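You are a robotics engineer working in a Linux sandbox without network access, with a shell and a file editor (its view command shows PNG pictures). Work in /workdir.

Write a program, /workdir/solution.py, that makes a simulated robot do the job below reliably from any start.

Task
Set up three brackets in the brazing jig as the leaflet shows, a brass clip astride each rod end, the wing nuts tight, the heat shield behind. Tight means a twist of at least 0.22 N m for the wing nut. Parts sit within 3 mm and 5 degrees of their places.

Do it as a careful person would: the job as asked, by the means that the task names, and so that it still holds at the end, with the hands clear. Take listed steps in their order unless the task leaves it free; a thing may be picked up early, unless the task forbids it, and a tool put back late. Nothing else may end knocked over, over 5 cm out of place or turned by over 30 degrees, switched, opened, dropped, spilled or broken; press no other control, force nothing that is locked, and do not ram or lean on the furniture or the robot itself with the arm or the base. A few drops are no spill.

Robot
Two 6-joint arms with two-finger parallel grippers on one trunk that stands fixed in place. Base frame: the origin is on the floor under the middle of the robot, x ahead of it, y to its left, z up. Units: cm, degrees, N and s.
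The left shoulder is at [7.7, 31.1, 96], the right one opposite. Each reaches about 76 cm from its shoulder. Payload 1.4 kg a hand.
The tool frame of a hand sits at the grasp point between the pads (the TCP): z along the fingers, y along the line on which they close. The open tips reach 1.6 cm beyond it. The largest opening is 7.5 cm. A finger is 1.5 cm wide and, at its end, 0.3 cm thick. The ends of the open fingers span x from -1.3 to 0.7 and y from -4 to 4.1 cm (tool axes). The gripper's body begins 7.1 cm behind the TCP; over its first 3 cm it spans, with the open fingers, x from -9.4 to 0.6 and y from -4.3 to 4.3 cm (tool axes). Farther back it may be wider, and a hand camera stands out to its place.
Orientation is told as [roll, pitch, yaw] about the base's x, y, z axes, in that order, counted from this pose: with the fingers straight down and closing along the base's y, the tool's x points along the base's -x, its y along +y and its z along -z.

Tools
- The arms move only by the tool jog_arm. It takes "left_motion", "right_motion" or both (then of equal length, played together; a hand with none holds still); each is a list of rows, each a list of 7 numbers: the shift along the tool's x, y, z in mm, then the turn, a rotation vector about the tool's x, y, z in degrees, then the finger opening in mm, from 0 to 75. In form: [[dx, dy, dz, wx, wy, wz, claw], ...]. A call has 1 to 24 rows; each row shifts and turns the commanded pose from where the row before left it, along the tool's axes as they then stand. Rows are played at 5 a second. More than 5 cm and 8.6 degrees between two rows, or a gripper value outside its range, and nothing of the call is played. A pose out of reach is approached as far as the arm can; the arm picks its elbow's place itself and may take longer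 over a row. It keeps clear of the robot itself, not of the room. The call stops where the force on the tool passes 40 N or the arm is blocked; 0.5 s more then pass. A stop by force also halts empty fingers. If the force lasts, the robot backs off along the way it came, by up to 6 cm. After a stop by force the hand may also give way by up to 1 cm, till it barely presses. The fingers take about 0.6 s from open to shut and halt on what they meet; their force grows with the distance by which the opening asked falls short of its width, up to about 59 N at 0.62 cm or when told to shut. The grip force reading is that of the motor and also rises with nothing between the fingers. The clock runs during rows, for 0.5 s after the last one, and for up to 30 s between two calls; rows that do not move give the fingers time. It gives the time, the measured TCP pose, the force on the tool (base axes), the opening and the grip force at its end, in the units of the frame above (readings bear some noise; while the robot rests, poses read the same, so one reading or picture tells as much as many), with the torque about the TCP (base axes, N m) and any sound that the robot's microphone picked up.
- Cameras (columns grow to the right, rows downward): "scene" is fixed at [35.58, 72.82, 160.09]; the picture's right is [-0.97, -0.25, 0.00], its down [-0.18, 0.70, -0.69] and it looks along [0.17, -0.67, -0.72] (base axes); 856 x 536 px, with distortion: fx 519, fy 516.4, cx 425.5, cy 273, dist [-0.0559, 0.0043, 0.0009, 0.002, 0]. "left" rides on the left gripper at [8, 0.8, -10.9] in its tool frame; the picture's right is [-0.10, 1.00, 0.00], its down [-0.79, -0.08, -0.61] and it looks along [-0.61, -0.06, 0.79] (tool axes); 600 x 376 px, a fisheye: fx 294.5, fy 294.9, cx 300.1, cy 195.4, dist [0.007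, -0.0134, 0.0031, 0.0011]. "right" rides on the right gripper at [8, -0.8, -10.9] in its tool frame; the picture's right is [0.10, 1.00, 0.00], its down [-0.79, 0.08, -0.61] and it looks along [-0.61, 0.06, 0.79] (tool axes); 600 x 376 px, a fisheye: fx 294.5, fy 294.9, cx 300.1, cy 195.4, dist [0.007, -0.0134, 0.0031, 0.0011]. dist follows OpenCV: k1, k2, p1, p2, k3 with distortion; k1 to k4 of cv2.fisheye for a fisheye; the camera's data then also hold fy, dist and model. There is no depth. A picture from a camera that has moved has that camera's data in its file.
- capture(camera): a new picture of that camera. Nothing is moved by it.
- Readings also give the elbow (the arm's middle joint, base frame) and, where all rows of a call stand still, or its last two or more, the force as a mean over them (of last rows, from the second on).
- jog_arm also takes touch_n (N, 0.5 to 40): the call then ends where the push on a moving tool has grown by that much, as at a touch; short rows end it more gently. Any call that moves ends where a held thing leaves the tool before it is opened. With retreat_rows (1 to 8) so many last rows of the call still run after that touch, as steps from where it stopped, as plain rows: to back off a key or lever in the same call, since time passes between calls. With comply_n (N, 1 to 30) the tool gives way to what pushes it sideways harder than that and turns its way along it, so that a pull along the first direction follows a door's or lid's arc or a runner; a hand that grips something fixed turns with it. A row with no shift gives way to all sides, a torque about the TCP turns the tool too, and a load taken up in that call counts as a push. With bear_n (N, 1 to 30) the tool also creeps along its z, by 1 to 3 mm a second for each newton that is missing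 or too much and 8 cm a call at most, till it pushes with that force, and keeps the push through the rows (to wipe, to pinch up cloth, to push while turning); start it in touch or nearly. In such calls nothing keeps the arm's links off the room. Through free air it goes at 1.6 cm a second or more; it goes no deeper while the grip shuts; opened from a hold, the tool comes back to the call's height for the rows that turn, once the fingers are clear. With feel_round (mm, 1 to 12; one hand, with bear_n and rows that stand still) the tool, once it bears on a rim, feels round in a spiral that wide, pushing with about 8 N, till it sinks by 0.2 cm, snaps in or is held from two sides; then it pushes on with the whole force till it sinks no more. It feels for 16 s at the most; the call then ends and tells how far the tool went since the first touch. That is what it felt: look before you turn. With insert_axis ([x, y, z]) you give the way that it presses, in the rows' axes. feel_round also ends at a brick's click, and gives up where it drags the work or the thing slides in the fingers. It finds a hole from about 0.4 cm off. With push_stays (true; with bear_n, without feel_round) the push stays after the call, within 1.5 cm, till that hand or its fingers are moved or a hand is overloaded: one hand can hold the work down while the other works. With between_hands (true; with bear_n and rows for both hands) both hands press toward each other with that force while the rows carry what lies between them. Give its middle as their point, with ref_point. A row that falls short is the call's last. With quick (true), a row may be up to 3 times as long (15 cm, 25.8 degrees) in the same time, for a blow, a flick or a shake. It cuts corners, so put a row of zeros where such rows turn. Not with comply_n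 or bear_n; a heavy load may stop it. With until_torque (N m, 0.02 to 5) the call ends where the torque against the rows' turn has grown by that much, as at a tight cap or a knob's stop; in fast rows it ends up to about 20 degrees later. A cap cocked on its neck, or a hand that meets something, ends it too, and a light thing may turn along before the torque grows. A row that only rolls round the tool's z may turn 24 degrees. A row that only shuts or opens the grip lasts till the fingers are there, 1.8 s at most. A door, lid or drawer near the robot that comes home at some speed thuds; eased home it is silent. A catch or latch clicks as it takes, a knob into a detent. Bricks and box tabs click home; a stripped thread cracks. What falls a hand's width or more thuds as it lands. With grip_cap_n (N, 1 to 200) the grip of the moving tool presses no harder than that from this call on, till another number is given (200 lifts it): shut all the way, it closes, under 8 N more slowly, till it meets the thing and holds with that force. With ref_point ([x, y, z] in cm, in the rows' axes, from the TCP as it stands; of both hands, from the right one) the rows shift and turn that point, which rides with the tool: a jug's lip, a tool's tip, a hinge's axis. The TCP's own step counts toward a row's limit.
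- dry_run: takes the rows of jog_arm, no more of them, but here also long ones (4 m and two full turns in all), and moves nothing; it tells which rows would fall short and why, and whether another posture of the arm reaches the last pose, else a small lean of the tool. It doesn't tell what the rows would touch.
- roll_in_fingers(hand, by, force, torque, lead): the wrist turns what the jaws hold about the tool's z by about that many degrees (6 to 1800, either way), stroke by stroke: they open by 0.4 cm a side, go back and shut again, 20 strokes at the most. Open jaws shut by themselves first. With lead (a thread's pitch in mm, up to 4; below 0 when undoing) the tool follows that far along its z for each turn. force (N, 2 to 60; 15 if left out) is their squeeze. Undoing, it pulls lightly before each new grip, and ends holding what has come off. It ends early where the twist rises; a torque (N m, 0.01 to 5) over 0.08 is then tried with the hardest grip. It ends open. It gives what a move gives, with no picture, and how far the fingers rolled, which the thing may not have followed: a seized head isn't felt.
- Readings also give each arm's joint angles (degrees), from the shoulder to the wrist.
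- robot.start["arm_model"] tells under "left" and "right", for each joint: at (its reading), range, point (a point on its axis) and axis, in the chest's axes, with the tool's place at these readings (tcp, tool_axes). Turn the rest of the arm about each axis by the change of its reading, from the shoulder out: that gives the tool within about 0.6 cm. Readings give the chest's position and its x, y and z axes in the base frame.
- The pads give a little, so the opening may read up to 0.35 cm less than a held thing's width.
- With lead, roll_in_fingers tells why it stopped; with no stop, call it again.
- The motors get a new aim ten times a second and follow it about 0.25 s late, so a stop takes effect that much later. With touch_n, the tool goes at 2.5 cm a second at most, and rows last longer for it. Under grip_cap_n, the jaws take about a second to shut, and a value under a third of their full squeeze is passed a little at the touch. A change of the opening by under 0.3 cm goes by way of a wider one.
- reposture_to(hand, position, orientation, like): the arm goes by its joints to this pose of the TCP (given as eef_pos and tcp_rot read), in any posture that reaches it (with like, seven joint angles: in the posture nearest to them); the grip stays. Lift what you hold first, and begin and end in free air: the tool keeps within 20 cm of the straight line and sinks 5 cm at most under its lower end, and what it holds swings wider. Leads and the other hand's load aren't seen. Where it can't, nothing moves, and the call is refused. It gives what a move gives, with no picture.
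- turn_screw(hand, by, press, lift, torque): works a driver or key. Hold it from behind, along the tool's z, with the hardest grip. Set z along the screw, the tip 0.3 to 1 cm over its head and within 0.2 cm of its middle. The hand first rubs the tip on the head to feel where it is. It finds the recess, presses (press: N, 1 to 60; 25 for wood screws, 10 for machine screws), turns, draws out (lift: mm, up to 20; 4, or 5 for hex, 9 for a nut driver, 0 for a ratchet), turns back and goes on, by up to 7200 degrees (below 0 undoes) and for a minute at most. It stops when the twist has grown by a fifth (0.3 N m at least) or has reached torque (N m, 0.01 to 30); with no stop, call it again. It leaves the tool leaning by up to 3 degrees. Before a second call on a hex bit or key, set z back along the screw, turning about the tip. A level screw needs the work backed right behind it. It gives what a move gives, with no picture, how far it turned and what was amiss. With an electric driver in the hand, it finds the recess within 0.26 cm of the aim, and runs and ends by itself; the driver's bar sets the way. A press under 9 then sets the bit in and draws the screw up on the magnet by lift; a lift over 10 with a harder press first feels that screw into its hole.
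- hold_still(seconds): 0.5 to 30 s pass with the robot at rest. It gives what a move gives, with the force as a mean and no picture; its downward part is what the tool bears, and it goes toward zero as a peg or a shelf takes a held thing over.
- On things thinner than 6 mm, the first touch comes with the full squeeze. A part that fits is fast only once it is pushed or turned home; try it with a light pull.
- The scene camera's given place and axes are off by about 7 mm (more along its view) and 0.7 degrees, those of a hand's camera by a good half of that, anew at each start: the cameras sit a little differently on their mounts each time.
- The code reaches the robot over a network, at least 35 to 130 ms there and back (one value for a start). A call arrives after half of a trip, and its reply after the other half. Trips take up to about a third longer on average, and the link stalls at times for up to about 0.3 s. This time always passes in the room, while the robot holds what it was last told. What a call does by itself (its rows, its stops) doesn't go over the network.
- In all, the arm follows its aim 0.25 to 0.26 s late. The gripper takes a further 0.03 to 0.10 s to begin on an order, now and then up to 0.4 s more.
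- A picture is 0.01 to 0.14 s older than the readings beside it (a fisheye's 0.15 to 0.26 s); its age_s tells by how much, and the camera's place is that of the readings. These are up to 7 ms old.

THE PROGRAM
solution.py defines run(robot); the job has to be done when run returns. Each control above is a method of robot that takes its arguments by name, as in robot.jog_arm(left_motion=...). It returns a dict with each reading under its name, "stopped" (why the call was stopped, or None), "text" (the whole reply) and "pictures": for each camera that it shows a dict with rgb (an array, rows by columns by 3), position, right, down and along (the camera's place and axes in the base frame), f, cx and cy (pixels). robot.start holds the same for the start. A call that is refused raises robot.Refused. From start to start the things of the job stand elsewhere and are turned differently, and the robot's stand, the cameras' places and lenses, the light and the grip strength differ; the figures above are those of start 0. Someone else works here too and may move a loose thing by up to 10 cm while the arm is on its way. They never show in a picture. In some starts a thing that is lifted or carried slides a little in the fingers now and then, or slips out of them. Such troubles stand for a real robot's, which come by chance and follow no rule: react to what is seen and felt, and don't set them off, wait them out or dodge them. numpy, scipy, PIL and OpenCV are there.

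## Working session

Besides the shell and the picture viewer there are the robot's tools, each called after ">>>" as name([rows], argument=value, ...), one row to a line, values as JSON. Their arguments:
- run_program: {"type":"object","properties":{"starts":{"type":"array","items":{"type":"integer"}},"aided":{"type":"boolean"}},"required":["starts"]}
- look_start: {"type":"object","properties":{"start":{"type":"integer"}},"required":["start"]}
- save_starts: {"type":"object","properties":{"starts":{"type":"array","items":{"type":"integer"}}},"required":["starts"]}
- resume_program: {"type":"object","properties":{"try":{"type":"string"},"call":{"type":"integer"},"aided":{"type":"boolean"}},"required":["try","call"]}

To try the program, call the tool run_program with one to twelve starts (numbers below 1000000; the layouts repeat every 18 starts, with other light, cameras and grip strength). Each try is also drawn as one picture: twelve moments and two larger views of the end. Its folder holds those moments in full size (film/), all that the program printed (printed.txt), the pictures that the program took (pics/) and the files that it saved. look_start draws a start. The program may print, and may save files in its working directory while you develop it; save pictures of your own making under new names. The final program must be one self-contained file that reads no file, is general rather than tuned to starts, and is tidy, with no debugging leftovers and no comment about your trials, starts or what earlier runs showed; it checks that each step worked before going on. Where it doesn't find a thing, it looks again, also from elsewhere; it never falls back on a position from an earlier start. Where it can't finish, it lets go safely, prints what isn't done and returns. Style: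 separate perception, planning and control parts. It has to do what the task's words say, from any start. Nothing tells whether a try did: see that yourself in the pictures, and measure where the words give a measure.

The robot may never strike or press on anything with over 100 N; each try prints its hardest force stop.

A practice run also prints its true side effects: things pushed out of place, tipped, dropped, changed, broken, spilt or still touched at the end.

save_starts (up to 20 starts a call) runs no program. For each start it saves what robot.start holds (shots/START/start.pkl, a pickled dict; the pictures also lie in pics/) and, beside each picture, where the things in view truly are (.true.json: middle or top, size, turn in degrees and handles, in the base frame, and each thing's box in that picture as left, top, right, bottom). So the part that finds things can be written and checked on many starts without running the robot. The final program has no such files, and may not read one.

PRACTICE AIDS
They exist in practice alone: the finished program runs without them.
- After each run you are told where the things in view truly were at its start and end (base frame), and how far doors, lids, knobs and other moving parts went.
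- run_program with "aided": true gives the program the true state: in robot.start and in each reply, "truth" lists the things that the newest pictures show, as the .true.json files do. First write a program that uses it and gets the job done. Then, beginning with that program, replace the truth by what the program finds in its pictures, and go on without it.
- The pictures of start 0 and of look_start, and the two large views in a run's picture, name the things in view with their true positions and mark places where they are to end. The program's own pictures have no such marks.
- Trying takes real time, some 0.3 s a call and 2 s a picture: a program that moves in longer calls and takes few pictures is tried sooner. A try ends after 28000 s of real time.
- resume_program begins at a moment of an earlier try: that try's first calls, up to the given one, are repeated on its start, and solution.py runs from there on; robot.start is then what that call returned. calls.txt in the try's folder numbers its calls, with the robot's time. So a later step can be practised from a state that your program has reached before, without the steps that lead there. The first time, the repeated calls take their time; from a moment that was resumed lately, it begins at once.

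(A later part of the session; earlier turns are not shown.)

```bash
cd /workdir; ls; wc -l src/*; cat build.sh; cat src/a_geometry.py src/b_models.py
```

```text
__pycache__
anyfit.py
ba0.py
bak
build.sh
cal.pkl
cams0.pkl
ctl.pkl
dev.py
devlog.py
e1.py
e2.py
e3.py
e4.py
ed.py
fing.pkl
fing.py
jig1.pkl
jig2.py
jig3.pkl
jig3.py
jigfit.py
jigs.pkl
k0.py
k1.py
kin.py
kin2.py
kin3.py
leaf.py
lib0.py
looks.py
mkstate.py
mont.py
notes.py
partfit.py
partfit2.py
parts.py
pf.pkl
pf2.pkl
pics
pv.py
rp.py
runs
shots
sim0.py
solution.py
src
start0
t.py
t1.py
t10.py
t11.py
t12.py
t13.py
t14.py
t15.py
t16.py
t17.py
t18.py
t19.py
t2.py
t20.py
t3.py
t4.py
t5.py
t6.py
t7.py
t8.py
t9.py
v
x1.py
x2.py
x3.py
x4.py
x5.py
x6.py
x6_strokes.py
x7.py
x8.py
  225 src/a_geometry.py
  193 src/b_models.py
  251 src/c_vision.py
  171 src/d_belief.py
  367 src/e_world.py
  240 src/f_planning.py
  161 src/g_control.py
  212 src/h_job.py
 1820 total
#!/bin/bash
# build.sh x1.py : dev build;  build.sh : final build
cd /workdir
if [ -n "$1" ]; then cat src/[a-z]_*.py > solution.py; echo >> solution.py; echo "def run_job(robot): return _job(robot)
_job = globals().get('run')" >> solution.py; cat "$@" devlog.py >> solution.py; else cat src/[a-z]_*.py > solution.py; fi
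python3 -m py_compile solution.py && wc -l solution.py
import collections
import copy
import functools
import itertools
import math

import cv2
import numpy as np
from scipy.optimize import linprog
from scipy.spatial import ConvexHull
from scipy.spatial.transform import Rotation

# =============================================================================
# Geometry (cm and degrees; a pose is a 4 x 4 matrix)
# =============================================================================

X, Y, Z = np.eye(3)


def rot(axis, degrees):
    """Rotation matrix about a unit axis."""
    x, y, z = axis
    k = np.array([[0, -z, y], [z, 0, -x], [-y, x, 0]], float)
    angle = math.radians(degrees)
    return np.eye(3) + math.sin(angle) * k + (1 - math.cos(angle)) * k @ k


def pose(place=(0, 0, 0), turn=None):
    out = np.eye(4)
    out[:3, 3] = place
    if turn is not None:
        out[:3, :3] = turn
    return out


def flat_pose(x, y, z, yaw=0.0):
    return pose((x, y, z), rot(Z, yaw))


def inverse(a):
    return pose(-a[:3, :3].T @ a[:3, 3], a[:3, :3].T)


def carry(a, points):
    """The points of a frame, seen from the frame in which it has the pose a."""
    return np.asarray(points, float) @ a[:3, :3].T + a[:3, 3]


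def shifted(a, shift):
    return pose(a[:3, 3] + shift, a[:3, :3])


def turned(a, turn, pivot):
    """The pose a after a turn about a point, both given in the outer frame."""
    return pose(pivot + turn @ (a[:3, 3] - pivot), turn @ a[:3, :3])


def step_pose(step):
    """Pose from a shift and a rotation vector in degrees."""
    angle = np.linalg.norm(step[3:])
    return pose(step[:3], rot(np.asarray(step[3:]) / angle, angle) if angle > 1e-9 else None)


def pose_step(a):
    return np.r_[a[:3, 3], Rotation.from_matrix(a[:3, :3]).as_rotvec(degrees=True)]


def adjoint(a):
    """Takes a small step in the axes of a pose to the same motion in the axes of the outer frame."""
    out = np.zeros((6, 6))
    out[:3, :3] = out[3:, 3:] = a[:3, :3]
    out[:3, 3:] = np.radians(np.cross(a[:3, 3], a[:3, :3].T).T)
    return out


def between(a, b, share):
    """The pose at a share of the straight way from a to b."""
    return a @ step_pose(pose_step(inverse(a) @ b) * share)


def distance(a, b):
    return float(np.linalg.norm(a[:3, 3] - b[:3, 3]))


def angle_between(a, b):
    return math.degrees(math.acos(np.clip((np.trace(a[:3, :3].T @ b[:3, :3]) - 1) / 2, -1, 1)))


def yaw_of(a):
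    return math.degrees(math.atan2(a[1, 0], a[0, 0]))


def tilt_of(a):
    return math.degrees(math.acos(np.clip(a[2, 2], -1, 1)))


def wrap(degrees, period=360.0):
    return (degrees + period / 2) % period - period / 2


def unit(v):
    v = np.asarray(v, float)
    return v / np.maximum(np.linalg.norm(v, axis=-1, keepdims=True), 1e-12)


def box(xs, ys, zs):
    return np.array(list(itertools.product(xs, ys, zs)), float)


def grid(spans, step):
    """Shifts that fill a box with the given half widths."""
    return box(*(np.arange(-round(span / step), round(span / step) + 1) * step for span in spans))


def prism(outline, low, high):
    return np.array([(x, y, z) for z in (low, high) for x, y in outline], float)


def arc(x, y, radius, first=0.0, last=360.0, count=25):
    angles = np.radians(np.linspace(first, last, count))
    return np.c_[x + radius * np.cos(angles), y + radius * np.sin(angles)]


def lathe(x, y, profile):
    """Points of a round upright body; the profile lists (radius, height)."""
    return np.array([(u, v, z) for radius, z in profile for u, v in arc(x, y, radius)[:-1]])


class Shape:
    """A rigid body made of convex pieces, with points along the edges that a camera may see."""

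    def __init__(self, spacing=0.25):
        self.spacing = spacing
        self.pieces = []
        self._edges = []

    def add(self, points, shade=0, edges=True, keep=None, crease=32.0):
        """Add a convex piece. shade is -1 if it is darker than what lies round it."""
        hull = ConvexHull(points)
        corners = hull.points[hull.vertices]
        middle = (corners.min(0) + corners.max(0)) / 2
        planes = hull.equations[np.unique(hull.equations.round(5), axis=0, return_index=True)[1]]
        self.pieces.append((planes, middle, np.linalg.norm(corners - middle, axis=1).max(), corners))
        for face, (triangle, neighbours) in enumerate(zip(hull.simplices, hull.neighbors)):
            for k, other in enumerate(neighbours):
                one, two = hull.equations[face, :3], hull.equations[other, :3]
                if edges and other > face and one @ two < 0.9999:
                    a, b = hull.points[np.delete(triangle, k)]
                    if keep is None or keep(a, b):
                        self._edges.append((a, b, one, two, one @ two < math.cos(math.radians(crease)), shade))
        return self

    def mark(self, line, normal):
        """Add a line that lies on a face, such as the rim of a hole."""
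        normal = np.array(normal, float)
        self._edges += [(a, b, normal, normal, True, 0) for a, b in zip(line, line[1:])]
        return self

    def samples(self):
        """Points, tangents, the two faces' normals, whether sharp, shade and length of edge."""
        rows = []
        for a, b, one, two, sharp, shade in self._edges:
            length = np.linalg.norm(b - a)
            count = max(1, round(length / self.spacing))
            for share in (np.arange(count) + 0.5) / count:
                rows.append((a + share * (b - a), (b - a) / length, one, two, sharp, shade, length / count))
        return [np.array(column) for column in zip(*rows)]

    def corners(self):
        return np.concatenate([piece[3] for piece in self.pieces])

    def middle(self):
        return (self.corners.min(0) + self.corners.max(0)) / 2

    def radius(self):
        return np.linalg.norm(self.corners - self.middle, axis=1).max()

    def balls(self):
        """The middles and radii of the pieces."""
        return np.array([piece[1] for piece in self.pieces]), np.array([piece[2] for piece in self.pieces])

    def hides(self, eye, points, slack=0.03):
        """Which of the points the body hides from the eye (all in its own frame)."""
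        hidden = np.zeros(len(points), bool)
        lengths = np.linalg.norm(points - eye, axis=1)
        rays = (points - eye) / lengths[:, None]
        middles, radii = self.balls
        along = rays @ (middles - eye).T
        close = (((middles - eye) ** 2).sum(1) - along ** 2 < radii ** 2) & (along - radii < lengths[:, None])
        for index in np.flatnonzero(close.any(0)):
            planes, near = self.pieces[index][0], np.flatnonzero(close[:, index] & ~hidden)
            height = planes[:, :3] @ eye + planes[:, 3] + slack
            slope = rays[near] @ planes[:, :3].T
            reach = -height / np.where(np.abs(slope) < 1e-9, 1e-9, slope)
            enter = np.where(slope < -1e-9, reach, 0).max(1)
            leave = np.where(slope >= -1e-9, reach, np.inf).min(1)
            hidden[near] = enter < np.minimum(leave, lengths[near] + 5 * min(slack, 0))
        return hidden

    def gap(self, points):
        """About how far each point lies outside the body; below zero inside."""
        gaps = np.full(len(points), np.inf)
        for planes, _, _, _ in self.pieces:
            gaps = np.minimum(gaps, (points @ planes[:, :3].T + planes[:, 3]).max(1))
        return gaps

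    def columns(self, where, cell):
        """For each piece at a pose: the cells of a level grid that it covers, and its bottom and top there."""
        for planes, _, _, corners in self.pieces:
            corners, planes = carry(where, corners)[:, :2] / cell, planes @ inverse(where)
            low, high = np.ceil(corners.min(0)).astype(int), np.floor(corners.max(0)).astype(int)
            cells = np.mgrid[low[0]:high[0] + 1, low[1]:high[1] + 1].reshape(2, -1).T
            under = planes[:, 2] < -1e-6
            heights = -(cell * cells @ planes[:, :2].T + planes[:, 3]) / np.where(under, planes[:, 2], planes[:, 2] + 2e-6)
            bottom, top = heights[:, under].max(1), heights[:, ~under].min(1)
            yield cells[top > bottom], bottom[top > bottom], top[top > bottom]

    def underside(self, where, cell=0.1):
        """Points of the body's lower faces at a pose."""
        return np.concatenate([np.c_[cells * cell, bottom] for cells, bottom, _ in self.columns(where, cell)])


# =============================================================================
# Models: the things of the job, the hand and the arm
# =============================================================================

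TABLE = 74.0
BOARD = 74.9
JIG_TOP = 81.2
STATIONS = (11.5, 0.0, -11.5)
STUD_TOP = 3.7
FORK_X = 9.0
NEAREST = 17.0
IN_HOLDERS = flat_pose(13.0, 0, 0)
PEDESTALS = (-11.45, -3.45, 4.6)
THREAD = 0.65


def ring(x, y, radius, z):
    return np.c_[arc(x, y, radius, count=17), np.full(17, z)]


def tube(a, b, radius):
    side = unit(np.cross(b - a, Z))
    section = arc(0, 0, radius, count=17)[:-1] @ np.array([side, Z])
    return np.r_[a + section, b + section]


def jig_shape():
    shape = Shape(0.3)
    shape.add(box((-10.78, 10.78), (-16.97, 16.97), (-0.8, 0)), keep=lambda a, b: min(a[2], b[2]) > -0.1)
    shape.add(box((-11.1, 11.1), (-17.5, 17.5), (TABLE - JIG_TOP, -0.8)), edges=False)
    shape.add(box((-10.5, 10.5), (-20.0, 20.0), (TABLE - JIG_TOP, TABLE - JIG_TOP + 0.6)), edges=False)
    for y in STATIONS:
        shape.add(box((-7.97, -4.4), (y - 2.97, y + 4.17), (0, 0.76)))
        shape.add(box((-1.55, 6.4), (y - 2.57, y + 2.57), (0, 0.98)))
        shape.add([(u, v, z) for radius, z in ((2.02, 0.98), (2.02, 1.35), (1.88, 1.51))
                   for u, v in (*arc(3.02, y, radius, -90, 90, 13), (-1.55, y + radius), (-1.55, y - radius))], crease=60)
        shape.add(lathe(0, y, [(0.36, 1.51), (0.36, STUD_TOP - 0.08), (0.28, STUD_TOP)]), crease=80)
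        for u, v, low, high in ((-7.38, 3.4, 0.76, 1.62), (-7.38, -0.8, 0.76, 1.62), (6.11, 0, 0.98, 2.1)):
            shape.add(lathe(u, y + v, [(0.27, low), (0.27, low + 0.58), (0.06, high)]), crease=80)
    for side in (1, -1):
        for face in (1, -1):
            shape.add([(FORK_X + face * x, side * y, z) for y in (9.42, 11.61)
                       for x, z in ((0.69, 0), (1.0, 0), (0.69, 2.1), (1.02, 2.74))], shade=-1, crease=170)
        shape.add(box((FORK_X - 1, FORK_X + 1), (side * 11.61, side * 11.84), (0, 1.93)), shade=-1, crease=170)
    return shape


def sheet_shape():
    shape = Shape().add(prism([(2.41, 4.9), (-2.41, 4.9), (-2.41, -3.16), (2.41, -4.93)], 0, 0.2), crease=170)
    return shape.mark(ring(-1.19, 3.47, 0.34, 0.2), Z).mark(ring(-1.19, -0.74, 0.34, 0.2), Z)


def rod_shape():
    shape = Shape()
    bend = np.c_[arc(3.13, 0, 2.42, -90, 90, 11), np.full(11, 0.3)]
    for end in bend[[0, -1]]:
        shape.add(tube(end - 8.95 * X, end, 0.3), keep=lambda a, b: min(a[0], b[0]) < 0, crease=170)
    for a, b in zip(bend, bend[1:]):
        shape.add(tube(a, b, 0.3), keep=lambda p, q: np.linalg.norm(p - q) > 0.3, crease=170)
    return shape


def clip_shape():
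    shape = Shape(0.12)
    for side in (1, -1):
        shape.add(box((-0.6, 0.6), (side * 0.36, side * 0.5), (0, 0.68)), keep=lambda a, b: min(a[2], b[2]) < 0.1)
    top = [(x, side * y, z) for x in (-0.6, 0.6) for side in (1, -1) for y, z in ((0.5, 0.68), (0.465, 0.78), (0.38, 0.82))]
    return shape.add(top, keep=lambda a, b: max(a[2], b[2]) > 0.7 or abs(a[1] - b[1]) > 0.1, crease=80)


def strap_shape():
    shape = Shape(0.2).add(box((-1, 1), (-3.19, 3.19), (0.39, 1.38)),
                           keep=lambda a, b: max(a[2], b[2]) > 1 or abs(a[1] - b[1]) > 1)
    for side in (1, -1):
        shape.add(box((-1, 1), (side * 2.82, side * 3.19), (0, 0.39)), keep=lambda a, b: min(a[2], b[2]) < 0.1)
    return shape.mark(ring(0, 0, 0.46, 1.38), Z).mark(ring(0, 0, 0.46, 0.39), -Z)


def nut_shape():
    shape = Shape(0.15).add(lathe(0, 0, [(0.85, 0), (0.85, 1.03)])).mark(ring(0, 0, 0.34, 1.03), Z)
    wing = ((0.75, 0.1), (1.91, 1.19), (1.91, 1.76), (1.73, 2.04), (1.1, 2.04), (0.57, 1.03))
    for side in (1, -1):
        shape.add([(side * x, y, z) for y in (-0.19, 0.19) for x, z in wing], crease=170)
    return shape


def board_shape(blocks, plain=()):
    shape = Shape(0.5).add(box((-16, 16), (-12, 12), (-0.8, 0)))
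    for index, (xs, ys, height) in enumerate([*blocks, *plain]):
        shape.add(box(xs, ys, (0, height)), edges=index < len(blocks))
    return shape


def finger_shape(side):
    """One finger, with its pad in the plane y = 0 of the tool frame."""
    tip = box((-0.79, 0.58), (0.06 * side, 0.3 * side), (1.6,))
    knee, root = ([(far, 0.06 * side, z), (near, 0.06 * side, z), (near, thick * side, z), (far / 2, thick * side * 0.55, z)]
                  for far, near, thick, z in ((-2.7, 0.67, 0.77, -1.29), (-4.54, 0.7, 2.0, -4.3)))
    shape = Shape(0.2)
    for points in (np.r_[tip, knee], np.r_[knee, root]):
        shape.add(points, shade=-1, keep=lambda a, b: abs(a[2] - b[2]) > 0.01 or a[2] > 1, crease=170)
    return shape.add(np.r_[root, box((-7.5, 0.8), (0, 3.0 * side), (-7.1,))], edges=False)


SHAPES = {
    "jig": jig_shape(), "sheet": sheet_shape(), "rod": rod_shape(), "clip": clip_shape(),
    "strap": strap_shape(), "nut": nut_shape(),
    "shield": Shape(0.4).add(box((-0.6, 0.6), (-11.5, 11.5), (0, 7.6))),
    "sheet board": board_shape([((13 + face * 0.65, 13 + face * 1.68), (y - 1.12, y + 1.12), 1.83)
                                for face in (1, -1) for y in (8, -8)],
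                               [((x - 1.24, x + 1.24), (2.2, 8.9), 0.9) for x in PEDESTALS]),
    "rod board": board_shape([((x - 0.48, x + 0.48), (-11.4, 11.4), 1.0) for x in (11.15, 2.5)]),
}
# Per part: how many, the period of its turn about the upright, and the ways in which it can lie.
UPRIGHT = np.eye(3)
KINDS = {
    "sheet": (3, 360, [UPRIGHT, rot(X, 180)]),
    "rod": (3, 360, [UPRIGHT]),
    "clip": (6, 180, [UPRIGHT, rot(X, 90), rot(Y, 90), rot(X, 180)]),
    "strap": (3, 180, [UPRIGHT, rot(Y, 90), rot(Y, 180)]),
    "nut": (3, 180, [UPRIGHT, rot(X, 180), rot(X, 110)]),
    "shield": (1, 180, [UPRIGHT, rot(Y, 90)]),
}
WEIGHTS = {"sheet": 0.4, "rod": 0.3, "clip": 0.0, "strap": 0.45, "nut": 0.1, "shield": 1.2}
# How far a part can shift and turn on its seat.
PLAY = {"sheet": ((0.05, 0.05, 0.02), (0.2, 0.2, 1.2)), "rod": ((0.08, 0.08, 0.02), (0.2, 0.2, 1.0)),
        "clip": ((0.3, 0.04, 0.02), (1.0, 1.0, 2.5)), "strap": ((0.06, 0.06, 0.03), (0.3, 0.3, 3.0)),
        "nut": ((0.04, 0.04, 0.15), (1.0, 1.0, 8.0)), "shield": ((0.06, 0.08, 0.02), (0.1, 1.5, 0.3))}
FINGERS = {side: finger_shape(side) for side in (1, -1)}
PALM = Shape().add(box((-9.4, 0.9), (-4.6, 4.6), (-16.0, -6.6)), edges=False)


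def hand_bodies(tool, opening):
    return [(FINGERS[side], tool @ pose((0, side * opening / 2, 0))) for side in (1, -1)] + [(PALM, tool)]


DOWN = np.diag([-1.0, 1.0, -1.0])
SHOULDERS = {"left": np.array([6.0, 30.0, 96.0]), "right": np.array([6.0, -30.0, 96.0])}
UPPER_ARM, FOREARM, ELBOW_BEND = 26.4, math.hypot(24.5, 6.0), math.degrees(math.atan2(6.0, 24.5))
WRIST_LINK, TOOL_OFFSET = 7.4, np.array([4.4, 0.0, 16.63])
JOINT_LIMITS = np.array([[-100, -40, 0, -88, -84, -118], [100, 100, 165, 88, 84, 118]])


def leaning(azimuth, tilt):
    """The tool's axes when its fingers lean from straight down toward an azimuth."""
    return rot(Z, azimuth) @ rot(Y, -tilt) @ DOWN


def links(joints):
    """The frames of shoulder, elbow, the two wrist joints and tool, seen from the arm's foot."""
    frames = [pose(turn=rot(Z, joints[0])) @ pose((2, 0, 0), rot(Y, joints[1]))]
    frames.append(frames[-1] @ pose((0, 0, UPPER_ARM), rot(Y, joints[2])))
    frames.append(frames[-1] @ pose((-6.0, 0, 24.5), rot(Y, joints[3])))
    frames.append(frames[-1] @ pose((0, 0, WRIST_LINK), rot(X, -joints[4]) @ rot(Z, joints[5])))
    return frames + [frames[-1] @ pose(TOOL_OFFSET)]


def tool_pose(joints):
    return links(joints)[-1]


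def joint_twists(joints):
    """For each joint a column: the step, seen from the arm's foot, by which one degree moves the tool."""
    shoulder, elbow, wrist, flange, _ = links(joints)
    points = np.array([np.zeros(3)] + [frame[:3, 3] for frame in (shoulder, elbow, wrist, flange, flange)])
    axes = np.array([Z, shoulder[:3, 1], elbow[:3, 1], wrist[:3, 1], -wrist[:3, 0], flange[:3, 2]])
    return np.c_[np.radians(np.cross(points, axes)), axes].T


def solve_joints(tools):
    """Joint angles for one tool pose or many, and how far the arm is from being stretched out."""
    turn = tools[..., :3, :3]
    wrist = tools[..., :3, 3] - turn @ TOOL_OFFSET
    swing = np.arctan2(wrist[..., 1], wrist[..., 0])
    c, s = np.cos(swing)[..., None], np.sin(swing)[..., None]
    out, across, up = c * turn[..., 0, :] + s * turn[..., 1, :], c * turn[..., 1, :] - s * turn[..., 0, :], turn[..., 2, :]
    pitch = np.arctan2(out[..., 2], up[..., 2]) % math.tau
    radius = np.hypot(wrist[..., 0], wrist[..., 1]) - 2 - WRIST_LINK * np.sin(pitch)
    height = wrist[..., 2] - WRIST_LINK * np.cos(pitch)
    reach = np.hypot(radius, height)
    elbow = np.arccos(np.clip((reach ** 2 - UPPER_ARM ** 2 - FOREARM ** 2) / (2 * UPPER_ARM * FOREARM), -1, 1))
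    lift = np.arctan2(radius, height) - np.arctan2(FOREARM * np.sin(elbow), UPPER_ARM + FOREARM * np.cos(elbow))
    elbow = elbow + math.radians(ELBOW_BEND)
    joints = [swing, lift, elbow, pitch - lift - elbow, np.arcsin(np.clip(across[..., 2], -1, 1)),
              np.arctan2(across[..., 0], across[..., 1])]
    return np.degrees(np.stack(joints, -1)), UPPER_ARM + FOREARM - reach


def room_to_limits(joints, slack):
    """Degrees to the nearest limit of a joint, below zero beyond it; 1 cm short of the stretched arm counts as 6."""
    return np.minimum(np.minimum(joints - JOINT_LIMITS[0], JOINT_LIMITS[1] - joints).min(-1), 6 * slack - 2)
```

```bash
cd /workdir; cat src/f_planning.py
```

```text
# =============================================================================
# Planning: where the parts belong, how to hold them and which way to go
# =============================================================================

def seats(kind):
    """The places of a kind of part in the jig's frame, the farthest from its board first."""
    if kind == "shield":
        return [flat_pose(FORK_X, 0, 0)]
    spots = {"sheet": [(-6.19, -0.07, 0.77)], "rod": [(-0.11, 0, 0.98)], "strap": [(0, 0, 1.19)], "nut": [(0, 0, 2.57)],
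             "clip": [(-5.0, -2.42, 0.98), (-5.0, 2.42, 0.98)]}[kind]
    stations = STATIONS[::-1] if kind in ("sheet", "clip") else STATIONS
    return [flat_pose(x, station + y, z) for station in stations for x, y, z in spots]


# Two opposite faces of a part: their normal, distance, extent along the part and in height, how far
# above the part's bottom the finger tips may end, and what is lost by choosing them.
Pinch = collections.namedtuple("Pinch", "axis width along heights depths cost")
PINCHES = {
    "sheet": [Pinch(X, 4.82, (-3.1, 4.9), (0, 0.2), (-0.45, 0.02), 0)],
    "rod": [Pinch(Y, 5.44, (-5.8, 3.1), (0.25, 0.35), (-0.35, 0.05), 0)],
    "clip": [Pinch(Y, 1.0, (-0.6, 0.6), (0, 0.7), (0.12,), 0), Pinch(X, 1.2, (-0.5, 0.5), (0, 0.82), (0.12,), 1.0)],
    "strap": [Pinch(Y, 6.38, (-1, 1), (0, 1.38), (0.25,), 0),
              Pinch(X, 2.0, (-3.19, 3.19), (0.39, 1.38), (0.25, 0.6), 0.3)],
    "nut": [Pinch(Y, 1.7, (-0.02, 0.02), (0, 1.03), (0.15,), 0), Pinch(X, 3.82, (-0.19, 0.19), (1.19, 1.76), (0.7,), 1.5)],
}
PAD = np.array([(0.58, 0, 1.6), (-0.79, 0, 1.6), (-4.54, 0, -4.3), (0.7, 0, -4.3)])
SPARE = 0.55
Grasp = collections.namedtuple("Grasp", "tool width cost")


def hand_points():
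    """Points on a finger, and on the palm and the camera with its stalk."""
    edges = FINGERS[1].samples[0]
    cells = np.round(edges / np.where(edges[:, 2:] > 0.3, 0.28, 0.9)).astype(int)
    finger = np.r_[FINGERS[1].pieces[0][3], edges[np.unique(cells, axis=0, return_index=True)[1]]]
    palm = np.r_[box(np.linspace(-9.4, 0.9, 6), np.linspace(-4.6, 4.6, 5), (-6.8,)), box((-9.4, 0.9), (-6, 0, 6), (-10, -14))]
    camera = np.array([8.6, 0.0, -11.7]) + grid((1, 1, 1), 1) * (1.1, 1.9, 1.1) @ rot(Y, 38)
    return finger, np.r_[palm, camera, box((2, 4, 6), (0,), (-11.5,))]


FINGER_POINTS, BODY_POINTS = hand_points()


def finger_points(openings):
    """Points on both fingers for one opening or many."""
    points = FINGER_POINTS + np.asarray(openings)[..., None, None] / 2 * Y
    return np.concatenate([points, points * (1, -1, 1)], -2)


def carry_all(tools, points):
    return points @ tools[:, :3, :3].transpose(0, 2, 1) + tools[:, None, :3, 3]


def grasps_of(kind, up=Z):
    """Ways to hold a part that lies with the given direction of its own frame up."""
    shape, found = SHAPES[kind], []
    for pinch, sign in itertools.product(PINCHES[kind], (1, -1)):
        if abs(pinch.axis @ up) > 0.3:
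            continue
        upward = unit(up - pinch.axis * (pinch.axis @ up))
        axes = np.array([np.cross(sign * pinch.axis, upward), sign * pinch.axis, upward]).T
        spans = box(np.linspace(*pinch.along, 2 + round(np.ptp(pinch.along) / 0.08)), (0,), np.linspace(*pinch.heights, 9))
        face = (spans[:, :1] * (X + Y - pinch.axis) + spans[:, 2:] * Z) @ axes
        bottom, middle = (shape.corners @ upward).min(), shape.middle @ axes[:, 0]
        ahead = np.arange(face[:, 0].min() - 0.6, face[:, 0].max() + 0.6, 0.1)
        for tilt, depth in itertools.product(range(-20, 56, 5), pinch.depths):
            pad = PAD @ leaning(0, tilt).T
            lowest = pad[pad[:, 2].argmin()]
            places = box(ahead, (0,), (bottom + depth,)) - lowest
            sides = unit(np.cross(np.roll(pad, -1, 0) - pad, Y))
            sides *= np.sign(((pad.mean(0) - pad) * sides).sum(1))[:, None]
            inset = ((face - places[:, None]) @ sides.T - (pad * sides).sum(1)).min(2)
            cover = np.clip(inset / 0.25, 0, 1) + 1e-9
            centre = cover @ face / cover.sum(1)[:, None]
            width = np.sqrt((cover * ((face - centre[:, None]) ** 2).sum(2)).sum(1) / cover.sum(1))
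            firm = np.minimum(width, 0.45) * cover.max(1) + 1e-6
            costs = pinch.cost + (0.15 + 0.07 * np.abs(centre[:, 0] - middle)) / firm + 0.3 * ((tilt - 25) / 30) ** 2
            bins = np.round((centre[:, 0] - middle) / 1.2)
            for index in (np.where(bins == which, costs, np.inf).argmin() for which in np.unique(bins)):
                if costs[index] < 8:
                    found.append(Grasp(pose(axes @ places[index], axes @ leaning(0, tilt)), pinch.width, costs[index]))
    return found


def opening_for(width):
    return np.minimum(np.asarray(width) + 2 * SPARE, 7.5)


def tool_costs(hand, terrain, tools, widths, openings):
    """How awkward each tool pose is for an arm that comes from above; infinite where it cannot be."""
    room = hand.readings_for(tools)[1]
    costs = np.full(len(tools), np.inf)
    near = np.flatnonzero((room > 2) & (tools[:, 2, 2] < -0.5))
    for rows in np.array_split(near, 1 + len(near) // 2000):
        above = tools[rows].copy()
        above[:, 2, 3] += 2.5
        spare = np.minimum(room[rows], hand.readings_for(above)[1] + 2)
        body = carry_all(tools[rows], BODY_POINTS)
        clear = (body[..., 2] - terrain.at(body, 1.2)).min(1)
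        good = (spare > 2) & (clear > 0.4) & (body[..., 0].min(1) > NEAREST)
        rows, spare, clear = rows[good], spare[good], clear[good]
        fingers = carry_all(tools[rows], np.concatenate([finger_points(widths[rows]), finger_points(openings[rows])], 1))
        tight, loose = ((fingers[..., 2] - terrain.at(fingers, margin)).min(1) for margin in (0.1, 0.4))
        costs[rows] = np.where(tight < 0, np.inf, 2.0 * (loose < 0) + 4.0 * np.maximum(1 - spare / 14, 0) ** 2
                               + np.maximum(1.4 - clear, 0))
    return costs


def slants(kind):
    """Turns (about the upright, then about the hand's way ahead) by which a hand may be off square at a part."""
    if kind != "sheet":
        return [(0, 0)]
    return [(0, 0)] + [(sign * skew, 0) for skew in (10, 20, 30, 38) for sign in (1, -1)]


def slanted(tool, skew, roll):
    pivot = carry(tool, PAD[0])
    return turned(turned(tool, rot(unit(np.cross(tool[:3, 1], Z)), roll), pivot), rot(Z, skew), pivot)


Leg = collections.namedtuple("Leg", "side grasp tool opening goal cost")


class Carrier:
    """Finds how to bring a part to its seat, if need be by way of other spots and the other arm."""

    LEG_COST = 6.0

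    def __init__(self, world, thing):
        self.world, self.thing = world, thing
        self.terrain = world.terrain(without=[thing])

    def rests(self):
        """Poses in which the part can be put down meanwhile."""
        world, kind = self.world, self.thing.kind
        if kind in ("sheet", "rod"):
            taken = [thing.seat for thing in world.all(kind)]
            return [world.jig.pose @ seat for index, seat in enumerate(seats(kind)) if index not in taken]
        low, high = self.thing.shape.corners.min(0) - 0.5, self.thing.shape.corners.max(0) + 0.5
        footprint = box(np.linspace(low[0], high[0], 9), np.linspace(low[1], high[1], 9), (0,))
        spots = [carry(world.jig.pose, box((-1.5, 1.5), (-5.75, 5.75, -15.3, 15.3), (0,)))]
        spots += [carry(board.pose, box((-9, -5, -1, 3), (-8, 0, 8), (0,))) for board in world.all("sheet board", "rod board")]
        poses = [flat_pose(*spot, yaw) for spot in np.concatenate(spots) for yaw in range(0, 360, 20)]
        return [where for where in poses
                if np.abs(self.terrain.at(carry(where, footprint), 0.3) - where[2, 3]).max() < 0.15]

    def costs(self, hand, poses, grasps):
        """For each pose of the part and each grasp, the cost of the hand being there."""
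        tools = np.array(poses)[:, None] @ np.array([grasp.tool for grasp in grasps])
        widths = np.tile([grasp.width for grasp in grasps], len(poses))
        return tool_costs(hand, self.terrain, tools.reshape(-1, 4, 4), widths, opening_for(widths)).reshape(len(poses), -1)

    def pick_costs(self, hand, grasps):
        """For each grasp the cost of taking the part as it lies, with the tool's pose and opening for that."""
        thing, options = self.thing, []
        widths = np.array([grasp.width for grasp in grasps])
        for skew, roll in slants(thing.kind):
            tools = np.array([slanted(thing.pose @ grasp.tool, skew, roll) for grasp in grasps])
            openings = opening_for(widths / math.cos(math.radians(skew)) + abs(math.tan(math.radians(skew))))
            costs = tool_costs(hand, self.terrain, tools, widths, openings) + (skew != 0) + (skew / 15) ** 2
            options.append((costs, tools, openings))
        costs, tools, openings = (np.array(column) for column in zip(*options))
        best = costs.argmin(0), np.arange(len(grasps))
        return costs[best], tools[best], openings[best]

    def plan(self, seat, relays):
        """The first leg of the cheapest way to a seat, or None. A part that is held stays in that grasp."""
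        thing, hands = self.thing, self.world.hands
        grasps = grasps_of(thing.kind)
        if tilt_of(thing.pose) > 15:
            grasps = grasps + grasps_of(thing.kind, thing.pose[2, :3])
        goals = like_poses(thing.kind, seat)
        poses = goals + (self.rests() if relays else [])
        to_go = np.r_[np.zeros(len(goals)), np.full(len(poses) - len(goals), np.inf)]
        own = np.array([grasp.cost for grasp in grasps]) + self.LEG_COST
        there = np.array([self.costs(hand, poses, grasps) for hand in hands.values()])
        for _ in range(2):
            onward = (there + to_go[:, None]).min(1) + own
            to_go = np.minimum(to_go, (there + onward[:, None]).min((0, 2)))
        legs = []
        for (side, hand), costs in zip(hands.items(), there):
            if thing.parent is hand.tool:
                grasp = Grasp(inverse(thing.local), hand.opening, 0.0)
                totals = self.costs(hand, poses, [grasp])[:, 0] + to_go + self.LEG_COST
                legs.append(Leg(side, grasp, hand.tool.pose, hand.opening, poses[totals.argmin()], totals.min()))
            elif not self.world.is_held(thing):
                picks, tools, openings = self.pick_costs(hand, grasps)
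                totals = costs + to_go[:, None] + own + picks
                goal, grasp = np.unravel_index(totals.argmin(), totals.shape)
                legs.append(Leg(side, grasps[grasp], tools[grasp], openings[grasp], poses[goal], totals.min()))
        best = min(legs, key=lambda leg: leg.cost)
        return best if np.isfinite(best.cost) else None

    def best(self, seat):
        """The first leg of a good way to a seat: straight there, unless that is awkward."""
        leg = self.plan(seat, False)
        return leg if leg is not None and leg.cost < 2 * self.LEG_COST else self.plan(seat, True)


def viewpoint(hand, terrain, target, near, turn=0.0, level=0.0):
    """A tool pose, not lower than a level, from which the camera sees a spot steeply and from about some way off."""
    mount, offset = hand.camera.local, target - hand.base.pose[:3, 3]
    tools, costs = [], []
    for swing, tilt, off in itertools.product((0, -20, 20, -40, 40), range(-10, 55, 5), (10, 20)):
        axes = leaning(math.degrees(math.atan2(offset[1], offset[0])) + swing, tilt)
        ray = axes @ mount[:3, :3] @ rot(X, off) @ Z
        for way in near + np.arange(0, 25, 2.0):
            tools.append(pose(target - way * ray - axes @ mount[:3, 3], axes))
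            costs.append(way / near / math.sqrt(max(-ray[2], 0.1)) + abs(swing - turn) / 60 - off / 50)
    tools = np.array(tools)
    points = carry_all(tools, np.r_[finger_points(7.5), BODY_POINTS])
    clear = (points[..., 2] - np.maximum(terrain.at(points, 2.5) + 2.5, level)).min(1) > 0
    good = clear & (hand.readings_for(tools)[1] > 5) & (points[..., 0].min(1) > NEAREST + 3)
    return tools[np.where(good, costs, np.inf).argmin()] if good.any() else None


def raised(hand, joints, level):
    """Joint angles that hold the tool straight above its place at a height, or drawn in if that is too far."""
    tool = hand.tool_at(joints)
    rise = level - tool[2, 3]
    inward = unit((hand.base.pose[:3, 3] - tool[:3, 3]) * (1, 1, 0))
    for draw in (0, 0.15, 0.3, 0.5, 0.8) if rise > 0 else ():
        found, room = hand.readings_for(shifted(tool, rise * (Z + draw * inward)))
        if room > 0:
            return found
    return joints - (0, max(rise, 0) * 1.3, 0, 0, 0, 0)


def route(hand, terrain, start, goal, points):
    """Two poses of the arm between which it can swing from above one place to above another."""
    heights = [hand.tool_at(joints)[2, 3] for joints in (start, goal)]
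    for level in np.arange(min(heights), 125, 2.5):
        first, last = (raised(hand, joints, level) for joints in (start, goal))
        count = 2 + round(np.abs(last - first).max() / 3)
        swept = carry_all(np.array([hand.tool_at(joints) for joints in np.linspace(first, last, count)]), points)
        if (swept[..., 2] - terrain.at(swept, 2.5)).min() > 2.0:
            break
    return first, last
```

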